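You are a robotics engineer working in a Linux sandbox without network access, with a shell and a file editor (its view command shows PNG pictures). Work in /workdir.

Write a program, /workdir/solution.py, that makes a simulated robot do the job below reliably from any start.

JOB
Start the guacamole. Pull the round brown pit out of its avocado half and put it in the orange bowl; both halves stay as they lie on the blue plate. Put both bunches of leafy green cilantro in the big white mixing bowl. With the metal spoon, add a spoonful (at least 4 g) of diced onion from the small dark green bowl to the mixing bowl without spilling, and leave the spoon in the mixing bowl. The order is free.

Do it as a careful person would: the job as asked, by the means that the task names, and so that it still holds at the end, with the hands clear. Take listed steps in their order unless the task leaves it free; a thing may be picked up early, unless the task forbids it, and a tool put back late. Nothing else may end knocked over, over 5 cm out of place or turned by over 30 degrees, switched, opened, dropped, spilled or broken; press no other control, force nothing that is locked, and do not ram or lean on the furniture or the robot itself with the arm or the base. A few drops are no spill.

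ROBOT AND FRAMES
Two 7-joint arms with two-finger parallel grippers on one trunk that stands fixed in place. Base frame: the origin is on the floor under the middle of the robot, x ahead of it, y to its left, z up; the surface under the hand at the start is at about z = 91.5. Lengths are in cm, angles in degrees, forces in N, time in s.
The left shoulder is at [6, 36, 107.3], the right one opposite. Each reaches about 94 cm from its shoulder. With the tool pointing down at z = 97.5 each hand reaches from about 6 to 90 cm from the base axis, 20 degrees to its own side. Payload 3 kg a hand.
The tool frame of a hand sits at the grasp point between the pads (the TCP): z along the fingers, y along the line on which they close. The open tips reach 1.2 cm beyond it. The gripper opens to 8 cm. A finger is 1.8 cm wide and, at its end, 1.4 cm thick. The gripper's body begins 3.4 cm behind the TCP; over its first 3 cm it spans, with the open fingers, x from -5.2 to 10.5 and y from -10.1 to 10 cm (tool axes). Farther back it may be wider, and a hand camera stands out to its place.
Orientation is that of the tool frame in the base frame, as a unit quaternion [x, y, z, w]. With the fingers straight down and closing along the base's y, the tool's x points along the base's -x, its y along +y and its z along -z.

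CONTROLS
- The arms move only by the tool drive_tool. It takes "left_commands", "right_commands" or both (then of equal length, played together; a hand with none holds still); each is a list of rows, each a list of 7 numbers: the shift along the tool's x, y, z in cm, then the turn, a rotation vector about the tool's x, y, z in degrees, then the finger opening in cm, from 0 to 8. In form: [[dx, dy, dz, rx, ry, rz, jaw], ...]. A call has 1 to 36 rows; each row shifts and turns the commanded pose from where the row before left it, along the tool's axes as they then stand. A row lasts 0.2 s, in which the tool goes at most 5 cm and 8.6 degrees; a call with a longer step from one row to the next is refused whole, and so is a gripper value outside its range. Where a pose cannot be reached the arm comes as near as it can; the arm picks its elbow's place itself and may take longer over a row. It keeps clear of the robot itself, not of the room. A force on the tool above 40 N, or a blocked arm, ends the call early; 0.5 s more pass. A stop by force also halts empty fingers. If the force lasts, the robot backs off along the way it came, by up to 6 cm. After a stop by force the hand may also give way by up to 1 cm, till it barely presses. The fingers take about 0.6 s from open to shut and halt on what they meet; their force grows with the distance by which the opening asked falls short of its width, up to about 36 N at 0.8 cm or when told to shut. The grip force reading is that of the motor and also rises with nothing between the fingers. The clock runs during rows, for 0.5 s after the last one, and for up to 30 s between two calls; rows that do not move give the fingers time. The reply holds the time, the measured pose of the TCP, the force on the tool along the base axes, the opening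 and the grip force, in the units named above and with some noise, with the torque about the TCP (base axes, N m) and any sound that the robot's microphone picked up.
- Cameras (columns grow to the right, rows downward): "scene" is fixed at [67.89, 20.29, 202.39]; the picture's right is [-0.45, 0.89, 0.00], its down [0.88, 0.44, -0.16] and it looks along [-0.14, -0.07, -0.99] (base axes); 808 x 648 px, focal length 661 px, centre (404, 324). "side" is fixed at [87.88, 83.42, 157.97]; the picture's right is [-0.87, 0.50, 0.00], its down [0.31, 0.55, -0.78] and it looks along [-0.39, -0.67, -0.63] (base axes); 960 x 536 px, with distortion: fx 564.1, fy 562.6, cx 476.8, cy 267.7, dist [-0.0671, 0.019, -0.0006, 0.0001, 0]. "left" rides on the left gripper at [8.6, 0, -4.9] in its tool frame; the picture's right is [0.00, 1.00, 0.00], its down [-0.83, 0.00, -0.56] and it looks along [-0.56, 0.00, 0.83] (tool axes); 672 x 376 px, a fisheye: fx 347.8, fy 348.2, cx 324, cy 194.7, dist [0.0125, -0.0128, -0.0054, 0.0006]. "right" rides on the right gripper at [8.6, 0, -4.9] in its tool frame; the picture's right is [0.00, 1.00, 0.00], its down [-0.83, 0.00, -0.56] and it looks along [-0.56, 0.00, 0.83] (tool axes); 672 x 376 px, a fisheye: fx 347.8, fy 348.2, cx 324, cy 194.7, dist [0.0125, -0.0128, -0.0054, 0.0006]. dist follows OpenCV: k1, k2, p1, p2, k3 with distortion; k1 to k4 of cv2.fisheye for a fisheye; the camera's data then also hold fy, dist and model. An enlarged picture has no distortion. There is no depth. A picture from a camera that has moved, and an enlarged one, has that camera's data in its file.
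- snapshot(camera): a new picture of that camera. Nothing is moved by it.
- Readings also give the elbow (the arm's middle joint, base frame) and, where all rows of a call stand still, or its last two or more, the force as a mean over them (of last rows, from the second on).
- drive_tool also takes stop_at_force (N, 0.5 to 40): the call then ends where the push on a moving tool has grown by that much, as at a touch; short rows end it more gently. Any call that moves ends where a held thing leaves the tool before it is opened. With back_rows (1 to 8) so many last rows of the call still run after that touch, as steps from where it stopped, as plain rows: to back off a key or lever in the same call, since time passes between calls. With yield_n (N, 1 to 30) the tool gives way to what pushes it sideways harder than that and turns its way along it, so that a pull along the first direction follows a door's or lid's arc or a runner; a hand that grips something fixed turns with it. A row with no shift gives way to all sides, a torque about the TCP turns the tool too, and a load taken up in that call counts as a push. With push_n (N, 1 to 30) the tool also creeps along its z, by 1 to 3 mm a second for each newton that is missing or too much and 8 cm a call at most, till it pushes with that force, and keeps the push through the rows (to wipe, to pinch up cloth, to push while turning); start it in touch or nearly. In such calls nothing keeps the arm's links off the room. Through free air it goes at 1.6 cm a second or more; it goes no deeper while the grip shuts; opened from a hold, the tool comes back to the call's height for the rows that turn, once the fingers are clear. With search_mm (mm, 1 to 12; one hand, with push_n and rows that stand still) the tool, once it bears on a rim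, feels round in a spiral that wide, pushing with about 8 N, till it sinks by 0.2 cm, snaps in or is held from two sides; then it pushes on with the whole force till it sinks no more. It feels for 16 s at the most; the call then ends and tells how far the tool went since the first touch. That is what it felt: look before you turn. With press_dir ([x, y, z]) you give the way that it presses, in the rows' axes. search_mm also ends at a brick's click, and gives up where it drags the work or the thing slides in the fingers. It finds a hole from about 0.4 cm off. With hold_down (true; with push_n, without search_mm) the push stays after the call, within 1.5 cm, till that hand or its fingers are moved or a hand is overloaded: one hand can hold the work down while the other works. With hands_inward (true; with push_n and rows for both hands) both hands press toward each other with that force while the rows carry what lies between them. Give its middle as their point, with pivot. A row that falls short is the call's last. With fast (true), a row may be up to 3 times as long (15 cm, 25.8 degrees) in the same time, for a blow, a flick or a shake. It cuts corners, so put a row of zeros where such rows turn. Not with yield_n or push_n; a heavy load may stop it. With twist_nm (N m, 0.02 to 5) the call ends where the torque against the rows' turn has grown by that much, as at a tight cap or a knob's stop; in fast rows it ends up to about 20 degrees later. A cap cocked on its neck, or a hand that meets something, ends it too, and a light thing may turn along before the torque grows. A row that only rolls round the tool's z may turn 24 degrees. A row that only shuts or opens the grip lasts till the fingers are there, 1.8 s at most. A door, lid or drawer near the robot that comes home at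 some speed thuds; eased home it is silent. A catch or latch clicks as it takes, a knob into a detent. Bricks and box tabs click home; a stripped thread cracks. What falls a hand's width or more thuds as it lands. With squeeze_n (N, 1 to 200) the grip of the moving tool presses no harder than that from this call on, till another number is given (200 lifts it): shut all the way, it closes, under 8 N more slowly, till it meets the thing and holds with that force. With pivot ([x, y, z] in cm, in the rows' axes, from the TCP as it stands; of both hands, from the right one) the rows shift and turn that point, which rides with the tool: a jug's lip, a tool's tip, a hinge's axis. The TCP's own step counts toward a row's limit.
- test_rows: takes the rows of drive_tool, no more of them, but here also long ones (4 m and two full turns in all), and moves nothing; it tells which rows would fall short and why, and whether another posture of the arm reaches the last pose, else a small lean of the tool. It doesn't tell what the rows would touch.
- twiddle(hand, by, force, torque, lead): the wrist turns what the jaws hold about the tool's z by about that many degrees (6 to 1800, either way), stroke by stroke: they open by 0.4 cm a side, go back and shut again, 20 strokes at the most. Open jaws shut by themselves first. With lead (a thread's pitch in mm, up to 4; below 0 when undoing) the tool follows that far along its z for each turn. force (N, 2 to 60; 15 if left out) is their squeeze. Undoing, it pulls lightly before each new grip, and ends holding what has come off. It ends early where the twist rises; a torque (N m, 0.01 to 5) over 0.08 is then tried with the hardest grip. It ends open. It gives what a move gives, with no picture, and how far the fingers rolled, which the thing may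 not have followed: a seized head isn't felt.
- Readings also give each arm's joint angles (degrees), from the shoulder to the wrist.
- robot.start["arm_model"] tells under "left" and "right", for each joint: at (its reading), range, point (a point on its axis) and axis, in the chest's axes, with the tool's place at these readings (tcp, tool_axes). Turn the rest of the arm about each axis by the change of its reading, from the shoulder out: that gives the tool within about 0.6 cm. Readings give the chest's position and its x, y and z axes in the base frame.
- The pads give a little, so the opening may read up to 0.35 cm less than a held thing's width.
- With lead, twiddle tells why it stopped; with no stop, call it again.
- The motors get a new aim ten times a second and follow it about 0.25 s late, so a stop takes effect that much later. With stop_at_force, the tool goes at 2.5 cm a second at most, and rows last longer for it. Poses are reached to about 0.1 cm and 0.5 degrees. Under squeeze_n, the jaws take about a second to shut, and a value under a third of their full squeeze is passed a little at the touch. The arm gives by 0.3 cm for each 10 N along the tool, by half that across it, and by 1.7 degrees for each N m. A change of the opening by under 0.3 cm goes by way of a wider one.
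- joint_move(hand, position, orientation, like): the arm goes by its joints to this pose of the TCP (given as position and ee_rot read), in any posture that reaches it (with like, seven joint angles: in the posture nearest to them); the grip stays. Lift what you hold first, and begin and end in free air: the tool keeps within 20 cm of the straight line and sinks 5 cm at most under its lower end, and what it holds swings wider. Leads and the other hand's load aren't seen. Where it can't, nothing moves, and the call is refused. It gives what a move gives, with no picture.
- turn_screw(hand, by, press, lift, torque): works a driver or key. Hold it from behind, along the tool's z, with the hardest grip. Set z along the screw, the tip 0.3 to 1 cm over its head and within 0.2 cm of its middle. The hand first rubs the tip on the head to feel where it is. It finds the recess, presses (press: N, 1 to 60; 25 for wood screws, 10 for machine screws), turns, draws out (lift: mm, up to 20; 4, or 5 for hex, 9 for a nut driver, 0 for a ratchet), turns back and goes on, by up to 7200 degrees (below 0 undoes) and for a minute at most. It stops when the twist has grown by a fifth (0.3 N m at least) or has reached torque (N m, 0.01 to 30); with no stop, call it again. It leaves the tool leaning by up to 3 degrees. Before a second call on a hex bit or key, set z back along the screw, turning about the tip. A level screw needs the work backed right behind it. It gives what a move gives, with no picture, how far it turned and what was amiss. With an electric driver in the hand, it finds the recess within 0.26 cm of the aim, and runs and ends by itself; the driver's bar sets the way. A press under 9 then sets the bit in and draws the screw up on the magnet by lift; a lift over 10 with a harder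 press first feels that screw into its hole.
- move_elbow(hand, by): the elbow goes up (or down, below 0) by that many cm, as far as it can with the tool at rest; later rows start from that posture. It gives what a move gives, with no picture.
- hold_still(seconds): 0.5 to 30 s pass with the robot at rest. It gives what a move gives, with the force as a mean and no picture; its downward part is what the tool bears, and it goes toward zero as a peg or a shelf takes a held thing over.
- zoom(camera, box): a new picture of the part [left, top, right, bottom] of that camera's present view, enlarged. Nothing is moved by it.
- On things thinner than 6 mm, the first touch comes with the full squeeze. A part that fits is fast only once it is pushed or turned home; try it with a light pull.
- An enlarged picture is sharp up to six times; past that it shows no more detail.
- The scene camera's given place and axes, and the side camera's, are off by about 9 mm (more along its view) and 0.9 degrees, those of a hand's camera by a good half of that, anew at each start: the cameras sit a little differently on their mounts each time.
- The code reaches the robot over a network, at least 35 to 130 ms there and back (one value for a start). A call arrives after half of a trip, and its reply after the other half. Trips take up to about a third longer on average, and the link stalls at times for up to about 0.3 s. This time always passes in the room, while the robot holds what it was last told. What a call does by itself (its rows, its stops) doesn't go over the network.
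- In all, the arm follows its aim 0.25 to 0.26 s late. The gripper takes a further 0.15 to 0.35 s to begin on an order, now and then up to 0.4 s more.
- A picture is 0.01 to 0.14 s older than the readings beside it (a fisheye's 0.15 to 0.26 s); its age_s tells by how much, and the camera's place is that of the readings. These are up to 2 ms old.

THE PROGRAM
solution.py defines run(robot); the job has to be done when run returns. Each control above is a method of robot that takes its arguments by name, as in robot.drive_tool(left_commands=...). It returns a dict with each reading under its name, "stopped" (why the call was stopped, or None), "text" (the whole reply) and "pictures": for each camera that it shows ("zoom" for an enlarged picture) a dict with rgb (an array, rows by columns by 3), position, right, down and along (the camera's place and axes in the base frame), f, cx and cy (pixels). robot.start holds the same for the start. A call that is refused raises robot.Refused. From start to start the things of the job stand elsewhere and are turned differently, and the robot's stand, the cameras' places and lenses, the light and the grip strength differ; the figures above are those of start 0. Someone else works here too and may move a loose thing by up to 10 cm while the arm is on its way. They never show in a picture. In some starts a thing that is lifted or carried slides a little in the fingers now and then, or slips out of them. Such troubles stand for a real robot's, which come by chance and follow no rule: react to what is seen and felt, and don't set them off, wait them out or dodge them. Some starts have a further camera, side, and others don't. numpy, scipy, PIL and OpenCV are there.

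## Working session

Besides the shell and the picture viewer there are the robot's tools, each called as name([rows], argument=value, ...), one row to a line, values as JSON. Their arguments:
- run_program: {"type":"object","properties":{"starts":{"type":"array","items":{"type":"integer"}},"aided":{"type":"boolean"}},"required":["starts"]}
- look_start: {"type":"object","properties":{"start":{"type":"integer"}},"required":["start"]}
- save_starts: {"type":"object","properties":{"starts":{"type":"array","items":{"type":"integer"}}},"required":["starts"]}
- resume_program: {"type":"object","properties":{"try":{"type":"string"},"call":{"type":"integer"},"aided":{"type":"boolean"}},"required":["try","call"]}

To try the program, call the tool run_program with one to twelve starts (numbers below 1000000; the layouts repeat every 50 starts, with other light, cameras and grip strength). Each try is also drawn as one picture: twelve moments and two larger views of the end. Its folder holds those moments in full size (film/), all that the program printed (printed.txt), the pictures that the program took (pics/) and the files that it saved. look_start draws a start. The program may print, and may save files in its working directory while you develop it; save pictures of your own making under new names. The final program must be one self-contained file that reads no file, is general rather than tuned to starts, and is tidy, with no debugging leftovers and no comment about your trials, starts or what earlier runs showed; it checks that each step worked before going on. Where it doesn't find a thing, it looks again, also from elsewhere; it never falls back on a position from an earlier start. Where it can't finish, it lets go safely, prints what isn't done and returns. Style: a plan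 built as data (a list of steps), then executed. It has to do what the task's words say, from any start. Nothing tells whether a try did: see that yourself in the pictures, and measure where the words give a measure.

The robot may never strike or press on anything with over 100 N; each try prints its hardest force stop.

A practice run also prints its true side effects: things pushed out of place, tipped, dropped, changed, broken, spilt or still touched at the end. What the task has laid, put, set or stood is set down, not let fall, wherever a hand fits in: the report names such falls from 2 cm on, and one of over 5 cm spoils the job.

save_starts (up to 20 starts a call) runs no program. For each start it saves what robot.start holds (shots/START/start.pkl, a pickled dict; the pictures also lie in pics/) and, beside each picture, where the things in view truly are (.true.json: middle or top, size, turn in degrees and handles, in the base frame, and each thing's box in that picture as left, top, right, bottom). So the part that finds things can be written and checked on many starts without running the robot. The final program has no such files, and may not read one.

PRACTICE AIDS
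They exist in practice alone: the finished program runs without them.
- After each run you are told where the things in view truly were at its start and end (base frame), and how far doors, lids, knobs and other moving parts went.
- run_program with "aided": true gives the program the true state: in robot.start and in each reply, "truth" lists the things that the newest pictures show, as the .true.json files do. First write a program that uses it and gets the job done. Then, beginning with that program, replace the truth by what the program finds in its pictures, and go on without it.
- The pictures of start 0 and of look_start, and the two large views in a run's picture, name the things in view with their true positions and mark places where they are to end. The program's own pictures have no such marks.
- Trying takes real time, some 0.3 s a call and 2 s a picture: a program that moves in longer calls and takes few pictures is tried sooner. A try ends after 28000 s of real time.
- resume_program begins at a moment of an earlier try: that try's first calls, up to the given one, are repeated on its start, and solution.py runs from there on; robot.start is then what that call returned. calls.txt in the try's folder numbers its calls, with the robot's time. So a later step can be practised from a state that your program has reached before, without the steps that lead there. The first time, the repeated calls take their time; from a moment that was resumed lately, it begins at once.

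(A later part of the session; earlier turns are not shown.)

```bash
cd /workdir && cat src/b0_util.py src/b1_calib.py src/b2_find.py src/b3_herb.py
```

```text
def peak(image):
    """Column, row and value of the highest point, between pixels."""
    row, column = np.unravel_index(np.argmax(image), image.shape)

    def between(line, at):
        if not 0 < at < len(line) - 1:
            return at
        before, top, after = line[at - 1:at + 2]
        return at + 0.5 * (before - after) / min(before - 2 * top + after, -1e-9)

    return between(image[row], column), between(image[:, column], row), image[row, column]


def peaks(image, least, spacing):
    """The peaks over least, highest first."""
    image = image.astype(np.float32)
    while image.max() > least:
        column, row, value = peak(image)
        yield column, row, value
        cv2.circle(image, (round(column), round(row)), int(spacing), float(least), -1)


def edge_field(rgb, blur):
    """Edges as complex numbers: twice the angle of their normal, and a clearness up to 1."""
    image = cv2.GaussianBlur(np.log(rgb.astype(np.float32) + 30), (0, 0), blur)
    down, right = np.gradient(image * blur, axis=(0, 1))
    field = np.sum((right + 1j * down) ** 2, axis=2)
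    size = np.sqrt(np.abs(field))
    return field / (size * (size + 0.03) + 1e-12)


def correlate(image, kernel):
    parts = (np.real, np.imag) if np.iscomplexobj(image) else (np.real,)
    return sum(cv2.filter2D(part(image).astype(np.float32), -1, part(kernel).astype(np.float32),
                            borderType=cv2.BORDER_CONSTANT) for part in parts)


def offsets(reach, scale):
    """A square grid of offsets as complex numbers."""
    steps = np.arange(-int(reach * scale), int(reach * scale) + 1) / scale
    return steps[None, :] + 1j * steps[:, None]


def best_fit(score, guesses, steps):
    """The highest score that is reached uphill from the best few guesses, and where."""
    def climb(start):
        corners = start + np.r_[np.zeros((1, len(steps))), np.diag(steps)]
        return optimize.minimize(lambda x: -score(x), start, method="Nelder-Mead",
                                 options={"initial_simplex": corners, "xatol": 0.01, "fatol": 0.001})

    top = min(map(climb, sorted(np.array(list(guesses)), key=score)[-8:]), key=lambda top: top.fun)
    return top.x, -top.fun


# ---------------------------------------------------------------- camera mounts

def shared_specks(first, second):
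    """Pairs of points at which two flat views show the same speck."""
    def fine(flat):
        grey = np.log(flat.rgb.mean(axis=2) + 10)
        return flat.blur(grey, 0.06) - flat.blur(grey, 0.4)

    a, b = fine(first), fine(second)
    patch, search = int(1.2 * first.scale), int(3.6 * first.scale)
    both = ndimage.minimum_filter(first.valid & second.valid, 2 * patch, mode="constant")
    both = np.pad(both[search:-search, search:-search], search)
    specks = cv2.goodFeaturesToTrack(a, 500, 0.001, patch, mask=both.astype(np.uint8))
    pairs = []
    for x, y in [] if specks is None else specks[:, 0].astype(int):
        match = cv2.matchTemplate(b[y - search:y + search + 1, x - search:x + search + 1],
                                  a[y - patch:y + patch + 1, x - patch:x + patch + 1],
                                  cv2.TM_CCOEFF_NORMED)
        column, row, likeness = peak(match)
        cv2.circle(match, (round(column), round(row)), patch // 3, 0, -1)
        if likeness > max(0.65, match.max() + 0.2):
            pairs.append((first.point(x, y), second.point(x + column + patch - search,
                                                          y + row + patch - search)))
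    return np.reshape(pairs, (-1, 2, 3))


def camera_mount(views, spot):
    """The shift and turn of a hand's camera, in tool axes, that make its views agree.

    Each view is a picture of the counter round the spot and the tool's axes at that moment.
    Returns None if the views have too little in common.
    """
    flats = [Flat(picture, at_height(spot, COUNTER), 24, 12) for picture, _ in views]
    links = [(views[a], views[b], shared_specks(flats[a], flats[b]))
             for a in range(len(views)) for b in range(a)]

    def on_counter(view, points, mount):
        picture, frame = view
        origin = picture.position + frame @ mount[:3]
        rays = (points - picture.position) @ Rotation.from_rotvec(frame @ mount[3:]).as_matrix().T
        return (origin + rays * (COUNTER - origin[2]) / rays[:, 2:])[:, :2]

    def gaps(mount):
        return np.concatenate([on_counter(a, pairs[:, 0], mount) - on_counter(b, pairs[:, 1], mount)
                               for a, b, pairs in links])

    mount, likely = np.zeros(6), np.repeat([0.3, 0.006], 3)
    for slack in np.geomspace(1, 0.06, 12):
        weight = 1 / (1 + np.sum(gaps(mount) ** 2, axis=1, keepdims=True) / slack ** 2)
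        mount = optimize.least_squares(
            lambda m: np.r_[np.ravel(gaps(m) * weight), slack * m / likely], mount, x_scale=likely).x
    agreeing = np.sum(np.linalg.norm(gaps(mount), axis=1) < 0.2)
    DEBUG.append(([len(l[2]) for l in links], int(agreeing), round(float(np.median(np.linalg.norm(gaps(mount), axis=1))),3)))
    return mount if agreeing >= 30 and np.all(np.abs(mount) < 5 * likely) else None


# ---------------------------------------------------------------- finding things
# Each finder takes a picture, a point to search round and a reach, and gives a Found or None.

Found = namedtuple("Found", "centre yaw", defaults=[0.0])
Colours = namedtuple("Colours", "hue saturation value redness")


def ring_colours(picture, centre, inner, outer):
    """The colours between two radii round a centre."""
    points = centre + np.array([radius * heading(angle) for angle in range(0, 360, 5)
                                for radius in np.linspace(inner, outer, 5)])
    x, y = np.round(picture.project(points[picture.sees(points)])).astype(int).T
    rgb = np.float32(picture.rgb[y, x] if len(x) else [[0, 0, 0]]) + 1
    return Colours(*cv2.cvtColor(rgb[None] / 256, cv2.COLOR_RGB2HSV)[0].T,
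                   np.log(rgb[:, 0] / rgb[:, 1]))


def usual(colours):
    return Colours(*np.median(colours, axis=1))


def blue(hue, saturation, value, *_):
    return (hue > 150) & (hue < 235) & (saturation > 0.22) & (value > 0.1)


def find_rim(picture, near, reach, radius, z, fits, behind_leaves=False):
    """The clearest round rim of that radius and height whose colours fit."""
    far = reach > 30
    flat = Flat(picture, at_height(near, z), reach + radius + 1, 6 if far else 10)
    grid = offsets(radius + 1, flat.scale)
    ring = np.exp(-((np.abs(grid) - radius) * flat.scale / 1.3) ** 2)
    ring /= ring.sum()
    hidden = ndimage.binary_closing(leafy(flat), iterations=5) & behind_leaves
    seen = ndimage.binary_erosion(flat.valid & ~hidden, iterations=3)
    score = correlate(edge_field(flat.rgb, 1.2) * seen, ring * np.exp(2j * np.angle(grid)))
    score *= (flat.radius < reach) / np.maximum(correlate(seen, ring), 0.6)
    for column, row, v in peaks(score, 0.55 if far else 0.38, 1.5 * flat.scale):
        centre = flat.point(column, row)
        if fits(partial(ring_colours, picture, centre)):
            DEBUG.append(v)
            return Found(at_height(centre, COUNTER))
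    return None


def find_mixing_bowl(picture, near, reach):
    def fits(colours):
        wall = colours(9.3, 10.4)
        return np.mean((wall.saturation < 0.42) & (wall.value > 0.3) & (wall.redness > -0.15)) > 0.3

    return find_rim(picture, near, reach, 10.8, COUNTER + 9.1, fits, behind_leaves=True)


def find_onion_bowl(picture, near, reach):
    def fits(colours):
        wall, onion = usual(colours(4.3, 4.8)), usual(colours(1.5, 3.2))
        return (wall.value < 0.5 and wall.redness < 0.15 and onion.saturation < 0.45
                and onion.redness > wall.redness + 0.06)

    return find_rim(picture, near, reach, 5.05, COUNTER + 4.8, fits)


def find_orange_bowl(picture, near, reach):
    def fits(colours):
        lip = max(usual(colours(r, r + 0.15)).redness for r in np.arange(6.3, 7.2, 0.15))
        inside = usual(colours(3, 5.5))
        return inside.value > 0.35 and inside.saturation < 0.6 and -0.05 < inside.redness < lip - 0.1

    return find_rim(picture, near, reach, 6.75, COUNTER + 5.3, fits)


def find_plate(picture, near, reach):
    flat = Flat(picture, at_height(near, COUNTER + 1), reach + 11, 3)
    disc = np.abs(offsets(11, flat.scale)) < 11
    share = correlate(blue(*flat.hsv(0.3)) & flat.valid, disc / disc.sum())
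    column, row, score = peak(share * (flat.radius < reach))
    return Found(flat.point(column, row)) if score > 0.3 else None


def brown_disc(flat, reach):
    """The place most like the pit, and how like it is."""
    hue, saturation, value = flat.hsv()
    brown = (np.abs(wrap(hue - 15)) < 20) & (saturation > 0.45) & (value > 0.1) & flat.valid
    size = np.abs(offsets(2.8, flat.scale))
    inside, around = [
        correlate(brown, zone) / np.maximum(correlate(flat.valid, zone), 0.7 * zone.sum())
        for zone in (size < 1.75, (size > 1.75) & (size < 2.6))]
    column, row, score = peak((inside - around) * (flat.radius < reach))
    return flat.point(column, row), score


def pit_in_line(picture, point):
    """A point on the line of sight to the pit, if the pit shows about at that point."""
    sight = point - picture.position
    facing = axes(bearing(sight), np.degrees(np.arctan2(-sight[2], np.hypot(*sight[:2]))) - 90)
    centre, score = brown_disc(Flat(picture, point, 4.5, 20, facing), 1.3)
    DEBUG.append(score)
    return centre if score > 0.55 else None


def find_pit(picture, near, reach):
    """The pit in its avocado half, or lying loose."""
    flat = Flat(picture, at_height(near, PIT_SEATED), reach + 3, 10)
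    centre = pit_in_line(picture, brown_disc(flat, reach)[0])
    if centre is None:
        return None
    close, wide = [np.mean(blue(*ring_colours(picture, centre, *radii)))
                   for radii in ((2.1, 2.6), (4, 6))]
    z = PIT_SEATED if wide > 0.2 and close < 0.3 else PIT_LOOSE
    sight = centre - picture.position
    return Found(centre + sight * (z - centre[2]) / sight[2])


def flesh_round(picture, pit):
    """Where avocado flesh shows round the pit."""
    flat = Flat(picture, pit, 5, 10)
    hue, saturation, value = flat.hsv()
    return (hue > 42) & (hue < 110) & (saturation > 0.45) & (value > 0.25) & flat.valid


def spoon_outline():
    """Points round the spoon as it lies: along it from its middle, across it, over the counter."""
    along, across, height = np.array([
        (-9.4, 0.0, 0.2), (-9.2, 0.4, 0.2), (-8.6, 0.58, 0.2), (-5.5, 0.57, 0.5), (-2.5, 0.45, 1.0),
        (1.5, 0.3, 1.6), (2.7, 0.27, 1.7), (3.3, 0.45, 1.5), (4.0, 1.3, 1.4), (5.0, 1.8, 1.3),
        (6.1, 1.93, 1.2), (7.0, 1.8, 1.2), (8.0, 1.4, 1.2), (8.8, 0.85, 1.2), (9.25, 0.4, 1.2),
        (9.35, 0.0, 1.2)]).T
    knots = np.r_[0, np.cumsum(np.hypot(np.diff(along), np.diff(across)))]
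    side = PchipInterpolator(knots, np.c_[along, across, height])(np.arange(0.1, knots[-1], 0.2))
    return np.r_[side, side[::-1] * [1, -1, 1]]


SPOON = spoon_outline()
SPOON_PARTS = SPOON[:, 0] > 3.3, SPOON[:, 0] <= 3.3


def spoon_match(picture, field, origin, frame):
    """How well the edges of a picture follow both the spoon's head and its handle in that pose."""
    points = origin + SPOON @ frame.T
    pixels = picture.project(points)
    way = (np.roll(pixels, 1, axis=0) - np.roll(pixels, -1, axis=0)) @ [1, 1j]
    edges = ndimage.map_coordinates(field, pixels.T[::-1], order=1)
    match, seen = -np.real(edges * np.exp(-2j * np.angle(way))), picture.sees(points)
    head, handle = [match[part & seen].sum() / max(np.sum(part & seen), 0.45 * part.sum())
                    for part in SPOON_PARTS]
    return (head + handle + 2 * min(head, handle)) / 4


def find_spoon(picture, near, reach):
    """The spoon lying on the counter; its yaw points to its head."""
    flat = Flat(picture, at_height(near, COUNTER + 1.2), reach + 10, 7)
    field = edge_field(flat.rgb, 1.0) * ndimage.binary_erosion(flat.valid, iterations=3)
    guesses, half = [], 10 * flat.scale
    for yaw in range(0, 360, 4):
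        outline = SPOON[:, :2] @ [1, 1j] * np.exp(1j * np.radians(yaw)) * flat.scale
        normals = -np.exp(2j * np.angle(np.roll(outline, 1) - np.roll(outline, -1)))
        score = flat.radius < reach
        for part in SPOON_PARTS:
            kernel, at = np.zeros((2 * half + 1,) * 2, complex), np.round(outline[part])
            np.add.at(kernel, (half + at.imag.astype(int), half + at.real.astype(int)), normals[part])
            score = score * np.maximum(correlate(field, kernel), 0)
        column, row, top = peak(score)
        guesses.append((top, (*flat.point(column, row)[:2], yaw)))
    field = edge_field(picture.rgb, 1.0)
    pose, score = best_fit(
        lambda pose: spoon_match(picture, field, at_height(pose, COUNTER), axes(pose[2])),
        [pose for _, pose in sorted(guesses)[-8:]], [0.3, 0.3, 2])
    DEBUG.append(score)
    return Found(at_height(pose, COUNTER), pose[2]) if score > 0.33 else None


def spoon_grip(picture, position, frame):
    """How far the held spoon has slid forward and dipped in the fingers; None if it isn't there."""
    field = edge_field(picture.rgb, 1.3)

    def match(grip):
        slide, dip, across = grip
        level = frame @ tool_axes(0, SPOON_TILT).T @ axes(0, dip)
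        origin = position + level @ ([slide, across, 0] - SPOON_GRIP)
        return spoon_match(picture, field, origin, level) - 0.003 * abs(dip)

    grip, score = best_fit(match, product(np.arange(-3, 3.6, 0.25), np.arange(-15, 41, 2.5),
                                          (-0.12, 0, 0.12)), [0.1, 1, 0.05])
    DEBUG.append((grip, score))
    return grip[:2] if score > 0.3 else None


def spoon_leans_in(picture, bowl, yaw):
    """Whether the spoon leans in the mixing bowl, about along yaw."""
    field = edge_field(picture.rgb, 1.3)

    def match(pose):
        ahead, across, turn, dip = pose
        frame = axes(yaw + turn, dip)
        tip = bowl + axes(yaw) @ [ahead, across, 1.5]
        return spoon_match(picture, field, tip - frame @ SPOON_TIP, frame)

    poses = product(np.arange(1, 7.5, 0.5), np.arange(-2.5, 2.6, 0.3), range(-15, 16, 3), (27, 34))
    return best_fit(match, poses, [0.2, 0.2, 1, 2])[1] > 0.38


def onion_area(picture, bowl):
    """How many square cm of the mixing bowl's floor are covered by diced onion."""
    flat = Flat(picture, at_height(bowl, COUNTER + 1.3), 7, 25)
    red, green, blue_part = np.log(flat.blur(flat.rgb, 0.06) + 10).transpose(2, 0, 1)
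    pink = (2 * red + blue_part) / 3 - green
    floor = flat.valid & (flat.radius < 6)
    dice = floor & (pink > np.median(pink[flat.radius < 6]) + 0.02)
    return ndimage.binary_opening(dice, iterations=4).sum() / flat.scale ** 2


def leafy(flat):
    """Where the view shows dark green leaves; cut limes are brighter and smooth."""
    hue, saturation, value = flat.hsv(0.1)
    green = (hue > 58) & (hue < 150) & (saturation > 0.42) & (value > 0.07) & flat.valid
    bright = value > 1.4 * min(np.median(np.r_[value[green], 0.25]), 0.3)
    smooth = ndimage.binary_opening(bright, np.abs(offsets(1.5, flat.scale)) < 1.5)
    return green & ~ndimage.binary_dilation(smooth, iterations=int(0.4 * flat.scale))


def leaf_area(picture, bowl):
    """How many square cm within the mixing bowl's rim are covered by leaves."""
    flat = Flat(picture, at_height(bowl, COUNTER + 8.5), 12, 8)
    return np.sum(leafy(flat) & (flat.radius < 11)) / flat.scale ** 2


def bunch_shape(yaw, gap, margin=0.0):
    """The outline, at 3 pixels a cm, of a bunch or of two that lie side by side, gap apart."""
    local = offsets(12, 3) * np.exp(-1j * np.radians(yaw))
    half_width = np.interp(local.real, [-10.5, -9.5, -6, -2, 6.5, 9, 10.5],
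                           [-2, 1.2, 1.8, 3.1, 3.1, 1.8, -2])
    return np.clip((half_width + margin - np.abs(np.abs(local.imag) - gap / 2)) * 2 + 0.5, 0, 1)


def find_cilantro(picture, near, reach, bowl):
    """Where to grip the bunch nearest to the mixing bowl; the yaw points from stems to leaves."""
    flat = Flat(picture, at_height(near, COUNTER + 6), reach + 11, 6)
    leaves = leafy(flat) & (np.linalg.norm(flat.points[..., :2] - bowl[:2], axis=-1) > 12)
    view = np.where(leaves, 1.0, -0.6 * flat.valid)[::2, ::2]

    def fit(gap):
        tops = []
        for yaw in range(0, 360, 3):
            kernel = 1.5 * bunch_shape(yaw, gap) - 0.5 * bunch_shape(yaw, gap, 1)
            score = correlate(view, kernel / bunch_shape(yaw, 0).sum())
            tops.append((*peak(np.where(flat.radius[::2, ::2] < reach, score, 0)), yaw))
        column, row, score, yaw = max(tops, key=lambda top: top[2])
        return Found(flat.point(2 * column, 2 * row), yaw), score, (round(row), round(column))

    pair, together, _ = fit(5.7)
    first, first_score, pixel = fit(0)
    middle = np.zeros_like(view)
    middle[pixel] = 1
    view[correlate(middle, bunch_shape(first.yaw + 180, 0)) > 0.5] = -0.1
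    second, second_score, _ = fit(0)
    DEBUG.append(np.array([together, first_score, second_score]))
    if together > max(1.15, 0.9 * (first_score + second_score)):
        grips = [Found(pair.centre + side * heading(pair.yaw + 90), pair.yaw) for side in (-5.1, 5.1)]
    else:
        grips = [first] * bool(first_score > 0.5) + [second] * bool(second_score > 0.5)
    if not grips:
        return None
    centre, yaw = min(grips, key=lambda grip: apart(grip.centre, bowl))
    return Found(centre - 1.8 * heading(yaw), yaw)


def still_there(before, after, point):
    """Whether two pictures show the same leaves at the point."""
    old, new = [flat.blur(flat.rgb[..., 1], 0.15) - flat.blur(flat.rgb[..., 1], 1.0)
                for flat in (Flat(before, point, 3, 8), Flat(after, point, 3.9, 8))]
    DEBUG.append(peak(cv2.matchTemplate(new, old, cv2.TM_CCOEFF_NORMED)))
    return cv2.matchTemplate(new, old, cv2.TM_CCOEFF_NORMED).max() > 0.4
```

```bash
cd /workdir && cat dev/tail.py dev/sum.py dev/env.py dev/pk.py dev/ed.py; ls runs | tail -15; ls runs/024_start14 | head -80
```

```text
# ---- development only: records pictures and notes
import pickle, sys as _sys
np.set_printoptions(precision=2, suppress=True, linewidth=200)
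DEBUG = []
def _log(*a): print(*a, file=open('log.txt', 'a'))
class _Rec:
    def __init__(s, robot): s.r = robot; s.start = robot.start; s.Refused = robot.Refused; s.T = {}; s.n = 0; s.read = robot.start; s.job = None; s.calls = 0
    def __getattr__(s, k):
        f = getattr(s.r, k)
        def call(**kw):
            r = f(**kw); s.calls += 1
            fr = _sys._getframe(1); names = []; hand = None
            while fr:
                me = fr.f_locals.get('self')
                if isinstance(me, Job): s.job = me
                if isinstance(me, Hand) and hand is None: hand = me
                if isinstance(me, (Job, Hand)): names.append(fr.f_code.co_name)
                fr = fr.f_back
            if 'left_position' in r: s.read = r
            T = r.get('truth') or []
            if isinstance(T, dict): T = T['things']
            if k in ('snapshot', 'zoom'):
                new = {}
                for t in T: new.setdefault(t['name'], []).append(t)
                s.T.update(new); s.n += 1; p = list(r['pictures'].values())[0]
                tag = '-'.join([n for n in names[::-1] if n not in ('look', 'sight', 'approach', 'wide_views', 'hold_spoon_over')][:2])
                pickle.dump({'pic': {**p, 'rgb': cv2.imencode('.png', p['rgb'])[1]}, 'cam': kw['camera'], 'T': dict(s.T), 'mount': hand.mount if hand else None,
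                             'read': {a: b for a, b in s.read.items() if a.startswith(('left_', 'right_'))}}, open(f'v{s.n:02d}_{tag}.pk', 'wb'))
                _log(f'#{s.calls} v{s.n:02d}', tag)
            elif hand:
                g = lambda n: r[f'{hand.side}_{n}']
                _log(f'#{s.calls}', r['time_s'], '<'.join(n for n in names if n != 'follow'), np.array(g('position')), 'w', g('gripper_width'), 'F', g('force'), np.round(g('joint angles')).astype(int), r['stopped'] or '', [(a, r[a]) for a in r if 'reach' in a or 'sound' in a or 'heard' in a] or '')
            return r
        return call
_NAMES = {'pit': 'avocado pit', 'onion bowl': 'onion prep bowl', 'orange bowl': 'serving bowl', 'cilantro': 'cilantro bunch'}
def DEBUG_NOTE(job, name, value):
    T = job.robot.T.get(_NAMES.get(name, name))
    extra = ''
    if T and isinstance(value, Found):
        t = min(T, key=lambda t: apart(t['centre'], value.centre)); extra = f"err {(value.centre - t['centre'])[:2]} yaw {t['yaw']}"
    _log('    NOTE', name, value, extra, DEBUG[-1:] ); DEBUG.clear()
_run = run
def run(robot):
    _run(_Rec(robot))
import sys,re,glob
# compact view of a run's log: python3 dev/sum.py RUN_DIR [regex] [width]
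pat=sys.argv[2] if len(sys.argv)>2 else '.'; w=int(sys.argv[3]) if len(sys.argv)>3 else 170
for r in sorted(glob.glob('/workdir/runs/'+sys.argv[1])):
    print('==',r.split('/')[-1])
    last=''
    for l in open(r+'/log.txt'):
        m=re.match(r'#(\d+) (v\d+)',l)
        if m: last=m.group(2); continue
        l=re.sub(r'np\.(float|int)\d+','',l); l=l.replace('Found(centre=array','').replace('array','').replace('    NOTE',' '+last)
        l=re.sub(r'stopped in row (\d+) \(\w+ hand\): the force on the tool changed.*',r'TOUCH',l)
        l=re.sub(r'(\d\.\d\d)\d+',r'\1',l); l=re.sub(r' +',' ',l); l=l.replace('[ ','[').replace('(','').replace(')','').rstrip()
        if re.search(pat,l): print(l[:w])
import sys,glob,pickle,time,json
sys.path.insert(0,'/workdir/dev')
from pk import *
DEBUG=[]
for f in ['/workdir/src/a_base.py']+sorted(glob.glob('/workdir/src/b*.py')): exec(compile(open(f).read(),f,'exec'))
np.set_printoptions(precision=2,suppress=True,linewidth=200)
RUNS=sorted(glob.glob('/workdir/runs/02[01]_start*'))
def frame_of(d): return Rotation.from_quat(d['read'][d['cam']+'_ee_rot']).as_matrix()
def mounts(run):
    f=run+'/mounts.pkl'
    try: return pickle.load(open(f,'rb'))
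    except FileNotFoundError: pass
    M={}
    for side in('left','right'):
        fs=sorted(glob.glob(run+f'/v*_cal{side}?.pk'))
        if not fs: continue
        ds=[ldpk(x) for x in fs]; views=[(Picture(d['pic']),frame_of(d)) for d in ds]
        p=views[0][0]; spot=p.position+p.axes[:,2]*28
        t=time.time(); M[side]=camera_mount(views,spot); print(run[-12:],side,M[side]*[1,1,1,57.3,57.3,57.3] if M[side] is not None else None,DEBUG[-1],round(time.time()-t,1))
    pickle.dump(M,open(f,'wb')); return M
def pic(f):
    d=ldpk(f); P=Picture(d['pic'])
    if d['cam'] in('left','right'):
        m=d.get('mount')
        if m is None and 'mount' not in d: m=mounts(f.rsplit('/',1)[0]).get(d['cam'])
        if m is not None:
            F=frame_of(d); P.position+=F@m[:3]; P.axes=Rotation.from_rotvec(F@m[3:]).as_matrix()@P.axes
    return P,d
def files(tag,runs=None): return [f for r in (runs or RUNS) for f in sorted(glob.glob(f'{r}/v*_{tag}.pk'))]
def nm(f): return f.split('runs/')[1].replace('_start',' s')[:-3]
import pickle,cv2,sys,glob,numpy as np
def ldpk(f):
    d=pickle.load(open(f,'rb')); d['pic']['rgb']=cv2.imdecode(d['pic']['rgb'],1); return d
def sheet(ims,cols,w,out='/tmp/m.png',names=None):
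    ims=[cv2.resize(np.ascontiguousarray(i),(w,int(i.shape[0]*w/i.shape[1])),interpolation=cv2.INTER_AREA if i.shape[1]>w else cv2.INTER_CUBIC) for i in ims]
    if names:
        for i,n in zip(ims,names): cv2.putText(i,n,(3,13),0,.45,(255,0,255),1)
    rows=[]
    for k in range(0,len(ims),cols):
        r=ims[k:k+cols]; h=max(i.shape[0] for i in r)
        r=[np.pad(i,((0,h-i.shape[0]),(0,0),(0,0))) for i in r]+[np.zeros((h,w,3),np.uint8)]*(cols-len(r))
        rows.append(np.hstack(r))
    cv2.imwrite(out,np.vstack(rows)[...,::-1])
if __name__=='__main__':
    fs=sys.argv[3:]; sheet([ldpk(f)['pic']['rgb'] for f in fs],int(sys.argv[1]),int(sys.argv[2]),names=[f.replace('runs/','').replace('_start',' s')[:-3] for f in fs])

H='/workdir/src/c_hand.py'; J='/workdir/src/d_job.py'; F='/workdir/src/b2_find.py'; B='/workdir/src/b3_herb.py'; A='/workdir/src/a_base.py'
def sub(path, old, new, count=1):
    s=open(path).read()
    assert s.count(old)>=1, (path, old)
    open(path,'w').write(s.replace(old,new) if count==0 else s.replace(old,new,count))
def between(path,a,b,new):
    s=open(path).read(); i=s.index(a); j=s.index(b,i); open(path,'w').write(s[:i]+new+s[j:])
023_start13
023_start4
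023_start6
024_start11
024_start12
024_start14
024_start15
024_start16
024_start17
024_start18
024_start19
024_start21
024_start5
024_start8
024_start9
calls.txt
film
film.png
log.txt
pics
printed.txt
solution.py
v01_find_things-survey.pk
v02_take_pit-use.pk
v03_take_pit-use.pk
v04_take_pit-use.pk
v05_take_pit-use.pk
v06_take_pit.pk
v07_take_pit.pk
v08_take_pit.pk
v09_take_pit.pk
v10_take_pit.pk
v11_put_pit.pk
v12_pit_is_in_bowl-look_down_on.pk
v13_take_spoon-look_down_on.pk
v14_take_spoon-hover_over_spoon.pk
v15_take_spoon-hover_over_spoon.pk
v16_take_spoon-look_down_on.pk
v17_take_spoon-hover_over_spoon.pk
v18_take_spoon-hover_over_spoon.pk
v19_add_onion-measure_grip.pk
v20_add_onion-scoop.pk
v21_add_onion-pour.pk
v22_take_spoon-survey.pk
v23_take_spoon-look_down_on.pk
v24_take_spoon-hover_over_spoon.pk
v25_take_spoon-look_down_on.pk
v26_take_spoon-hover_over_spoon.pk
v27_take_bunch-use.pk
v28_take_bunch-use.pk
v29_take_bunch-use.pk
v30_take_bunch-use.pk
v31_take_bunch.pk
v32_take_bunch.pk
v33_take_bunch.pk
v34_put_bunch.pk
v35_bunches_are_in_bowl.pk
v36_take_bunch-survey.pk
v37_take_bunch.pk
v38_take_bunch.pk
v39_take_bunch.pk
v40_put_bunch.pk
v41_bunches_are_in_bowl.pk
```

```bash
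cd /workdir && cat runs/024_start14/printed.txt; python3 dev/sum.py 024_start14 'spoon|add_onion|grip|onion' 190
```

```text
Trouble with a spoonful of onion and the spoon in the mixing bowl: the fingers shut to 0.0 cm on the spoon.
Trouble with a spoonful of onion and the spoon in the mixing bowl: the spoon is no longer in the fingers.
Trouble with a spoonful of onion and the spoon in the mixing bowl: the left hand can't reach [ 48. -12. 105.].
Trouble with a spoonful of onion and the spoon in the mixing bowl: the left hand can't reach [ 49. -18. 105.].
Not done: a spoonful of onion and the spoon in the mixing bowl.
== 024_start14
 v01 onion bowl [52.64, 13.44, 91.5 ], yaw=0.0 [0.84]
 v01 spoon [41.74, 19.12, 91.5 ], yaw=273.05 [0.59]
#27 51.0 grip<take_pit [71.86 35.22 96.3 ] w 3.09 F [0.1, 0.1, 4.8] [6 25 -6 100 3 55 -88]
#28 51.8 grip<take_pit [71.86 35.22 96.31] w 3.09 F [-0.1, -0.9, 2.7] [6 25 -6 100 3 55 -88]
#42 75.5 travel<approach<look_down_on<take_spoon [48.4 14.53 110.67] w 4.45 F [-0.2, -0.4, 1.1] [37 -27 -11 152 -28 24 -147]
 v13 onion bowl [54.52, 11.94, 91.5 ], yaw=0.0 [0.82]
#44 83.6 travel<approach<hover_over_spoon<take_spoon [42.33 21.23 109.64] w 2.96 F [0.4, 0.4, 0.2] [-5 -21 11 138 35 82 53]
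#45 86.2 travel<approach<hover_over_spoon<take_spoon [41.5 22.04 105.09] w 2.96 F [-0.1, -0.5, -0.3] [-7 -32 15 156 50 61 71]
 v14 spoon [44.25, 17.93, 91.5 ], yaw=272.04 [0.45]
#47 89.1 travel<approach<hover_over_spoon<take_spoon [44.15 20.86 105.08] w 2.96 F [-0.1, -0.7, -0.6] [-7 -26 16 151 50 59 71]
 v15 spoon [44.01, 17.98, 91.5 ], yaw=269.71 [0.53]
#49 92.4 travel<lower_onto_spoon<take_spoon [44.04 20.88 98.62] w 2.96 F [0.2, -0.4, 0.2] [-6 -18 17 154 54 52 62]
#50 93.3 settle<lower_onto_spoon<take_spoon [44.06 20.98 98.63] w 2.96 F [-0.3, -0.2, -0.2] [-6 -18 17 153 54 52 62]
#51 96.7 move<lower<lower_onto_spoon<take_spoon [44.03 21.04 93.03] w 2.96 F [0.1, 1.0, -0.7] [-4 -10 17 154 60 44 54]
#52 97.9 grip<take_spoon [44.03 21.04 93.02] w 0.01 F [-0.6, -0.3, -0.9] [-4 -10 17 154 60 44 54]
#53 98.7 grip<take_spoon [44.03 21.04 93.02] w 0.01 F [-0.6, 0.3, -0.8] [-4 -10 17 154 60 44 54]
#54 99.8 open<grip<take_spoon [44.03 21.04 93.02] w 3.0 F [0.1, 0.1, 0.0] [-4 -10 17 154 60 44 54]
#57 111.0 travel<approach<look_down_on<take_spoon [49.57 14.18 110.46] w 4.52 F [-0.1, -0.4, 0.6] [19 -22 12 144 -34 38 -109]
#58 113.2 travel<approach<look_down_on<take_spoon [50.3 13.2 110.61] w 4.52 F [0.2, -0.3, -0.4] [33 -22 -7 149 -23 21 -151]
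 v16 onion bowl [54.45, 11.97, 91.5 ], yaw=0.0 [0.83]
#60 121.2 travel<approach<hover_over_spoon<take_spoon [44.72 20.12 109.6 ] w 2.99 F [0.1, 0.1, -0.6] [-5 -16 13 133 34 82 52]
#61 123.7 travel<approach<hover_over_spoon<take_spoon [44.05 21.07 105.06] w 2.99 F [1.1, -0.2, -0.1] [-9 -26 17 150 50 62 69]
 v17 spoon [39.58, 20.13, 91.5 ], yaw=259.78 [0.39]
#63 126.6 move<rise<travel<approach<hover_over_spoon<take_spoon [43.97 21.15 109.5 ] w 2.99 F [0.5, -0.4, -0.8] [-9 -29 16 147 47 67 73]
#64 128.6 travel<approach<hover_over_spoon<take_spoon [40.1 23.13 105.1 ] w 2.99 F [1.2, -0.3, 0.1] [-8 -30 13 153 44 69 61]
 v18 spoon [39.25, 20.07, 91.5 ], yaw=262.67 [0.64]
#66 131.9 travel<lower_onto_spoon<take_spoon [39.6 23.08 98.6 ] w 2.99 F [0.0, 0.6, 0.4] [-7 -25 14 159 50 59 56]
#67 132.9 settle<lower_onto_spoon<take_spoon [39.66 23.11 98.59] w 2.99 F [0.6, 0.1, 0.1] [-7 -25 14 159 50 58 56]
#68 136.2 move<lower<lower_onto_spoon<take_spoon [39.67 23.08 93.11] w 2.99 F [-0.6, -0.5, 0.6] [-5 -16 15 160 56 50 49]
#69 137.4 grip<take_spoon [39.66 23.08 93.11] w 0.84 F [0.3, -0.4, 0.3] [-5 -16 15 160 56 50 49]
#70 138.2 grip<take_spoon [39.66 23.08 93.11] w 0.84 F [-0.4, 0.5, -0.2] [-5 -16 15 160 56 50 49]
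#71 140.4 move<rise<travel<approach<hold_spoon_over<measure_grip<add_onion [39.63 23.17 105.44] w 0.84 F [-0.9, 0.2, -0.4] [-9 -33 13 154 46 69 63]
#72 147.9 travel<approach<hold_spoon_over<measure_grip<add_onion [62.42 9.94 105.8 ] w 0.84 F [0.6, 0.1, -0.6] [4 11 29 113 -48 57 -80]
 v19 grip [-0.16 -6.77] [[-0.16, -6.77, 0.01], 0.37]
#74 151.7 travel<approach<hold_spoon_over<scoop<add_onion [46. 14.88 105.73] w 0.84 F [-0.2, -0.3, 0.1] [6 -21 28 144 -23 48 -91]
 v20 onion bowl [54.6 , 11.85, 91.5 ], yaw=0.0 [0.77]
#76 153.9 move<sweep<scoop<add_onion [46.87 5.5 105.8 ] w 0.84 F [-0.4, -0.1, -1.2] [7 -8 36 131 -29 56 -80]
#77 157.6 sweep<scoop<add_onion [48.75 7. 107.74] w 0.84 F [0.0, 0.8, -0.8] [6 2 19 116 28 79 -125]
#78 164.6 sweep<scoop<add_onion [47.1 5.61 97.01] w 0.21 F [0.6, 0.4, -0.2] [16 2 28 134 -44 50 -65]
#79 167.5 scoop<add_onion [47.06 5.6 97.06] w 0.21 F [0.0, -0.2, -0.2] [16 2 28 134 -44 50 -65]
#80 169.9 move<scoop<add_onion [47.17 5.68 103.42] w 0.21 F [0.2, -0.4, -0.8] [17 -5 28 132 -36 55 -73]
#81 174.5 travel<approach<hold_spoon_over<pour<add_onion [64.78 7.98 103.49] w 0.21 F [0.7, 0.2, 0.2] [12 17 21 107 -45 56 -82]
#85 182.7 travel<park<wide_views<survey<take_spoon [34.94 48.14 126.19] w 1.69 F [0.2, -0.3, -0.9] [-22 -42 -1 129 0 94 -22]
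 v22 spoon [46.73, -12.7 , 91.5 ], yaw=86.33 [0.47]
#87 193.7 travel<approach<look_down_on<take_spoon [50.54 13.22 110.63] w 1.69 F [-0.1, 0.1, -0.8] [34 -22 -7 148 -23 22 -150]
 v23 onion bowl [54.44, 11.94, 91.5 ], yaw=0.0 [0.83]
#89 198.7 travel<approach<hover_over_spoon<take_spoon [46.75 -15.52 105.18] w 2.99 F [0.3, 0.3, 0.1] [47 46 22 54 -33 113 -32]
 v24 spoon [48.77, -15.08, 91.5 ], yaw=279.13 [0.39]
#91 201.7 move<rise<travel<approach<hover_over_spoon<take_spoon [46.2 -14.74 109.6 ] w 2.99 F [0.1, -0.4, 0.4] [47 44 22 52 -33 117 -33]
#92 203.5 travel<approach<hover_over_spoon<take_spoon [46.27 -14.38 109.44] w 2.99 F [-0.2, 0.4, 0.4] [52 58 16 24 -27 131 -24] ['left hand out of reach, approached as far as the arm can', '
#94 209.4 travel<approach<look_down_on<take_spoon [50.13 13.24 110.8 ] w 4.52 F [0.1, -0.6, -0.8] [35 -23 -8 149 -25 22 -150]
 v25 onion bowl [54.48, 11.94, 91.5 ], yaw=0.0 [0.83]
#96 217.4 travel<approach<hover_over_spoon<take_spoon [48.43 -9.1 109.61] w 3.01 F [0.3, -0.8, -0.3] [28 9 11 108 37 62 83]
#97 220.0 travel<approach<hover_over_spoon<take_spoon [48.27 -12.08 105.16] w 3.01 F [0.2, -0.2, 0.1] [33 8 14 120 40 30 110]
 v26 spoon [48.75, -14.7 , 91.5 ], yaw=91.56 [0.41]
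#99 223.0 move<rise<travel<approach<hover_over_spoon<take_spoon [48.21 -12.07 109.48] w 3.01 F [-0.8, -0.8, 0.7] [33 4 13 118 37 35 114]
#100 227.4 travel<approach<hover_over_spoon<take_spoon [46.68 -13.38 109.47] w 3.01 F [-0.1, -0.1, 0.6] [41 56 19 28 -1 130 26] ['left hand out of reach, approached as far as the arm can', '
#127 272.3 grip<take_bunch [63.74 -24.22 97.6 ] w 4.96 F [1.2, 0.6, 0.3] [12 7 -1 134 -14 14 -159]
#128 273.1 grip<take_bunch [63.74 -24.22 97.6 ] w 4.96 F [0.2, -0.6, 0.3] [12 7 -1 134 -14 14 -159]
#149 324.0 grip<take_bunch [63.82 -32.53 97.62] w 5.91 F [-1.3, -0.6, -0.3] [52 8 -47 136 18 14 -193]
#150 325.3 grip<take_bunch [63.81 -32.53 97.62] w 5.81 F [-0.3, -1.1, -0.4] [52 8 -47 136 18 14 -193]
#151 326.0 grip<take_bunch [63.81 -32.53 97.62] w 5.81 F [-0.5, -0.3, -0.2] [52 8 -47 136 18 14 -193]
```

```bash
cd /workdir && python3 dev/pk.py 3 600 runs/024_start14/v1[3-9]*.pk runs/024_start14/v2[0-4]*.pk
```

```text
(no output)
```

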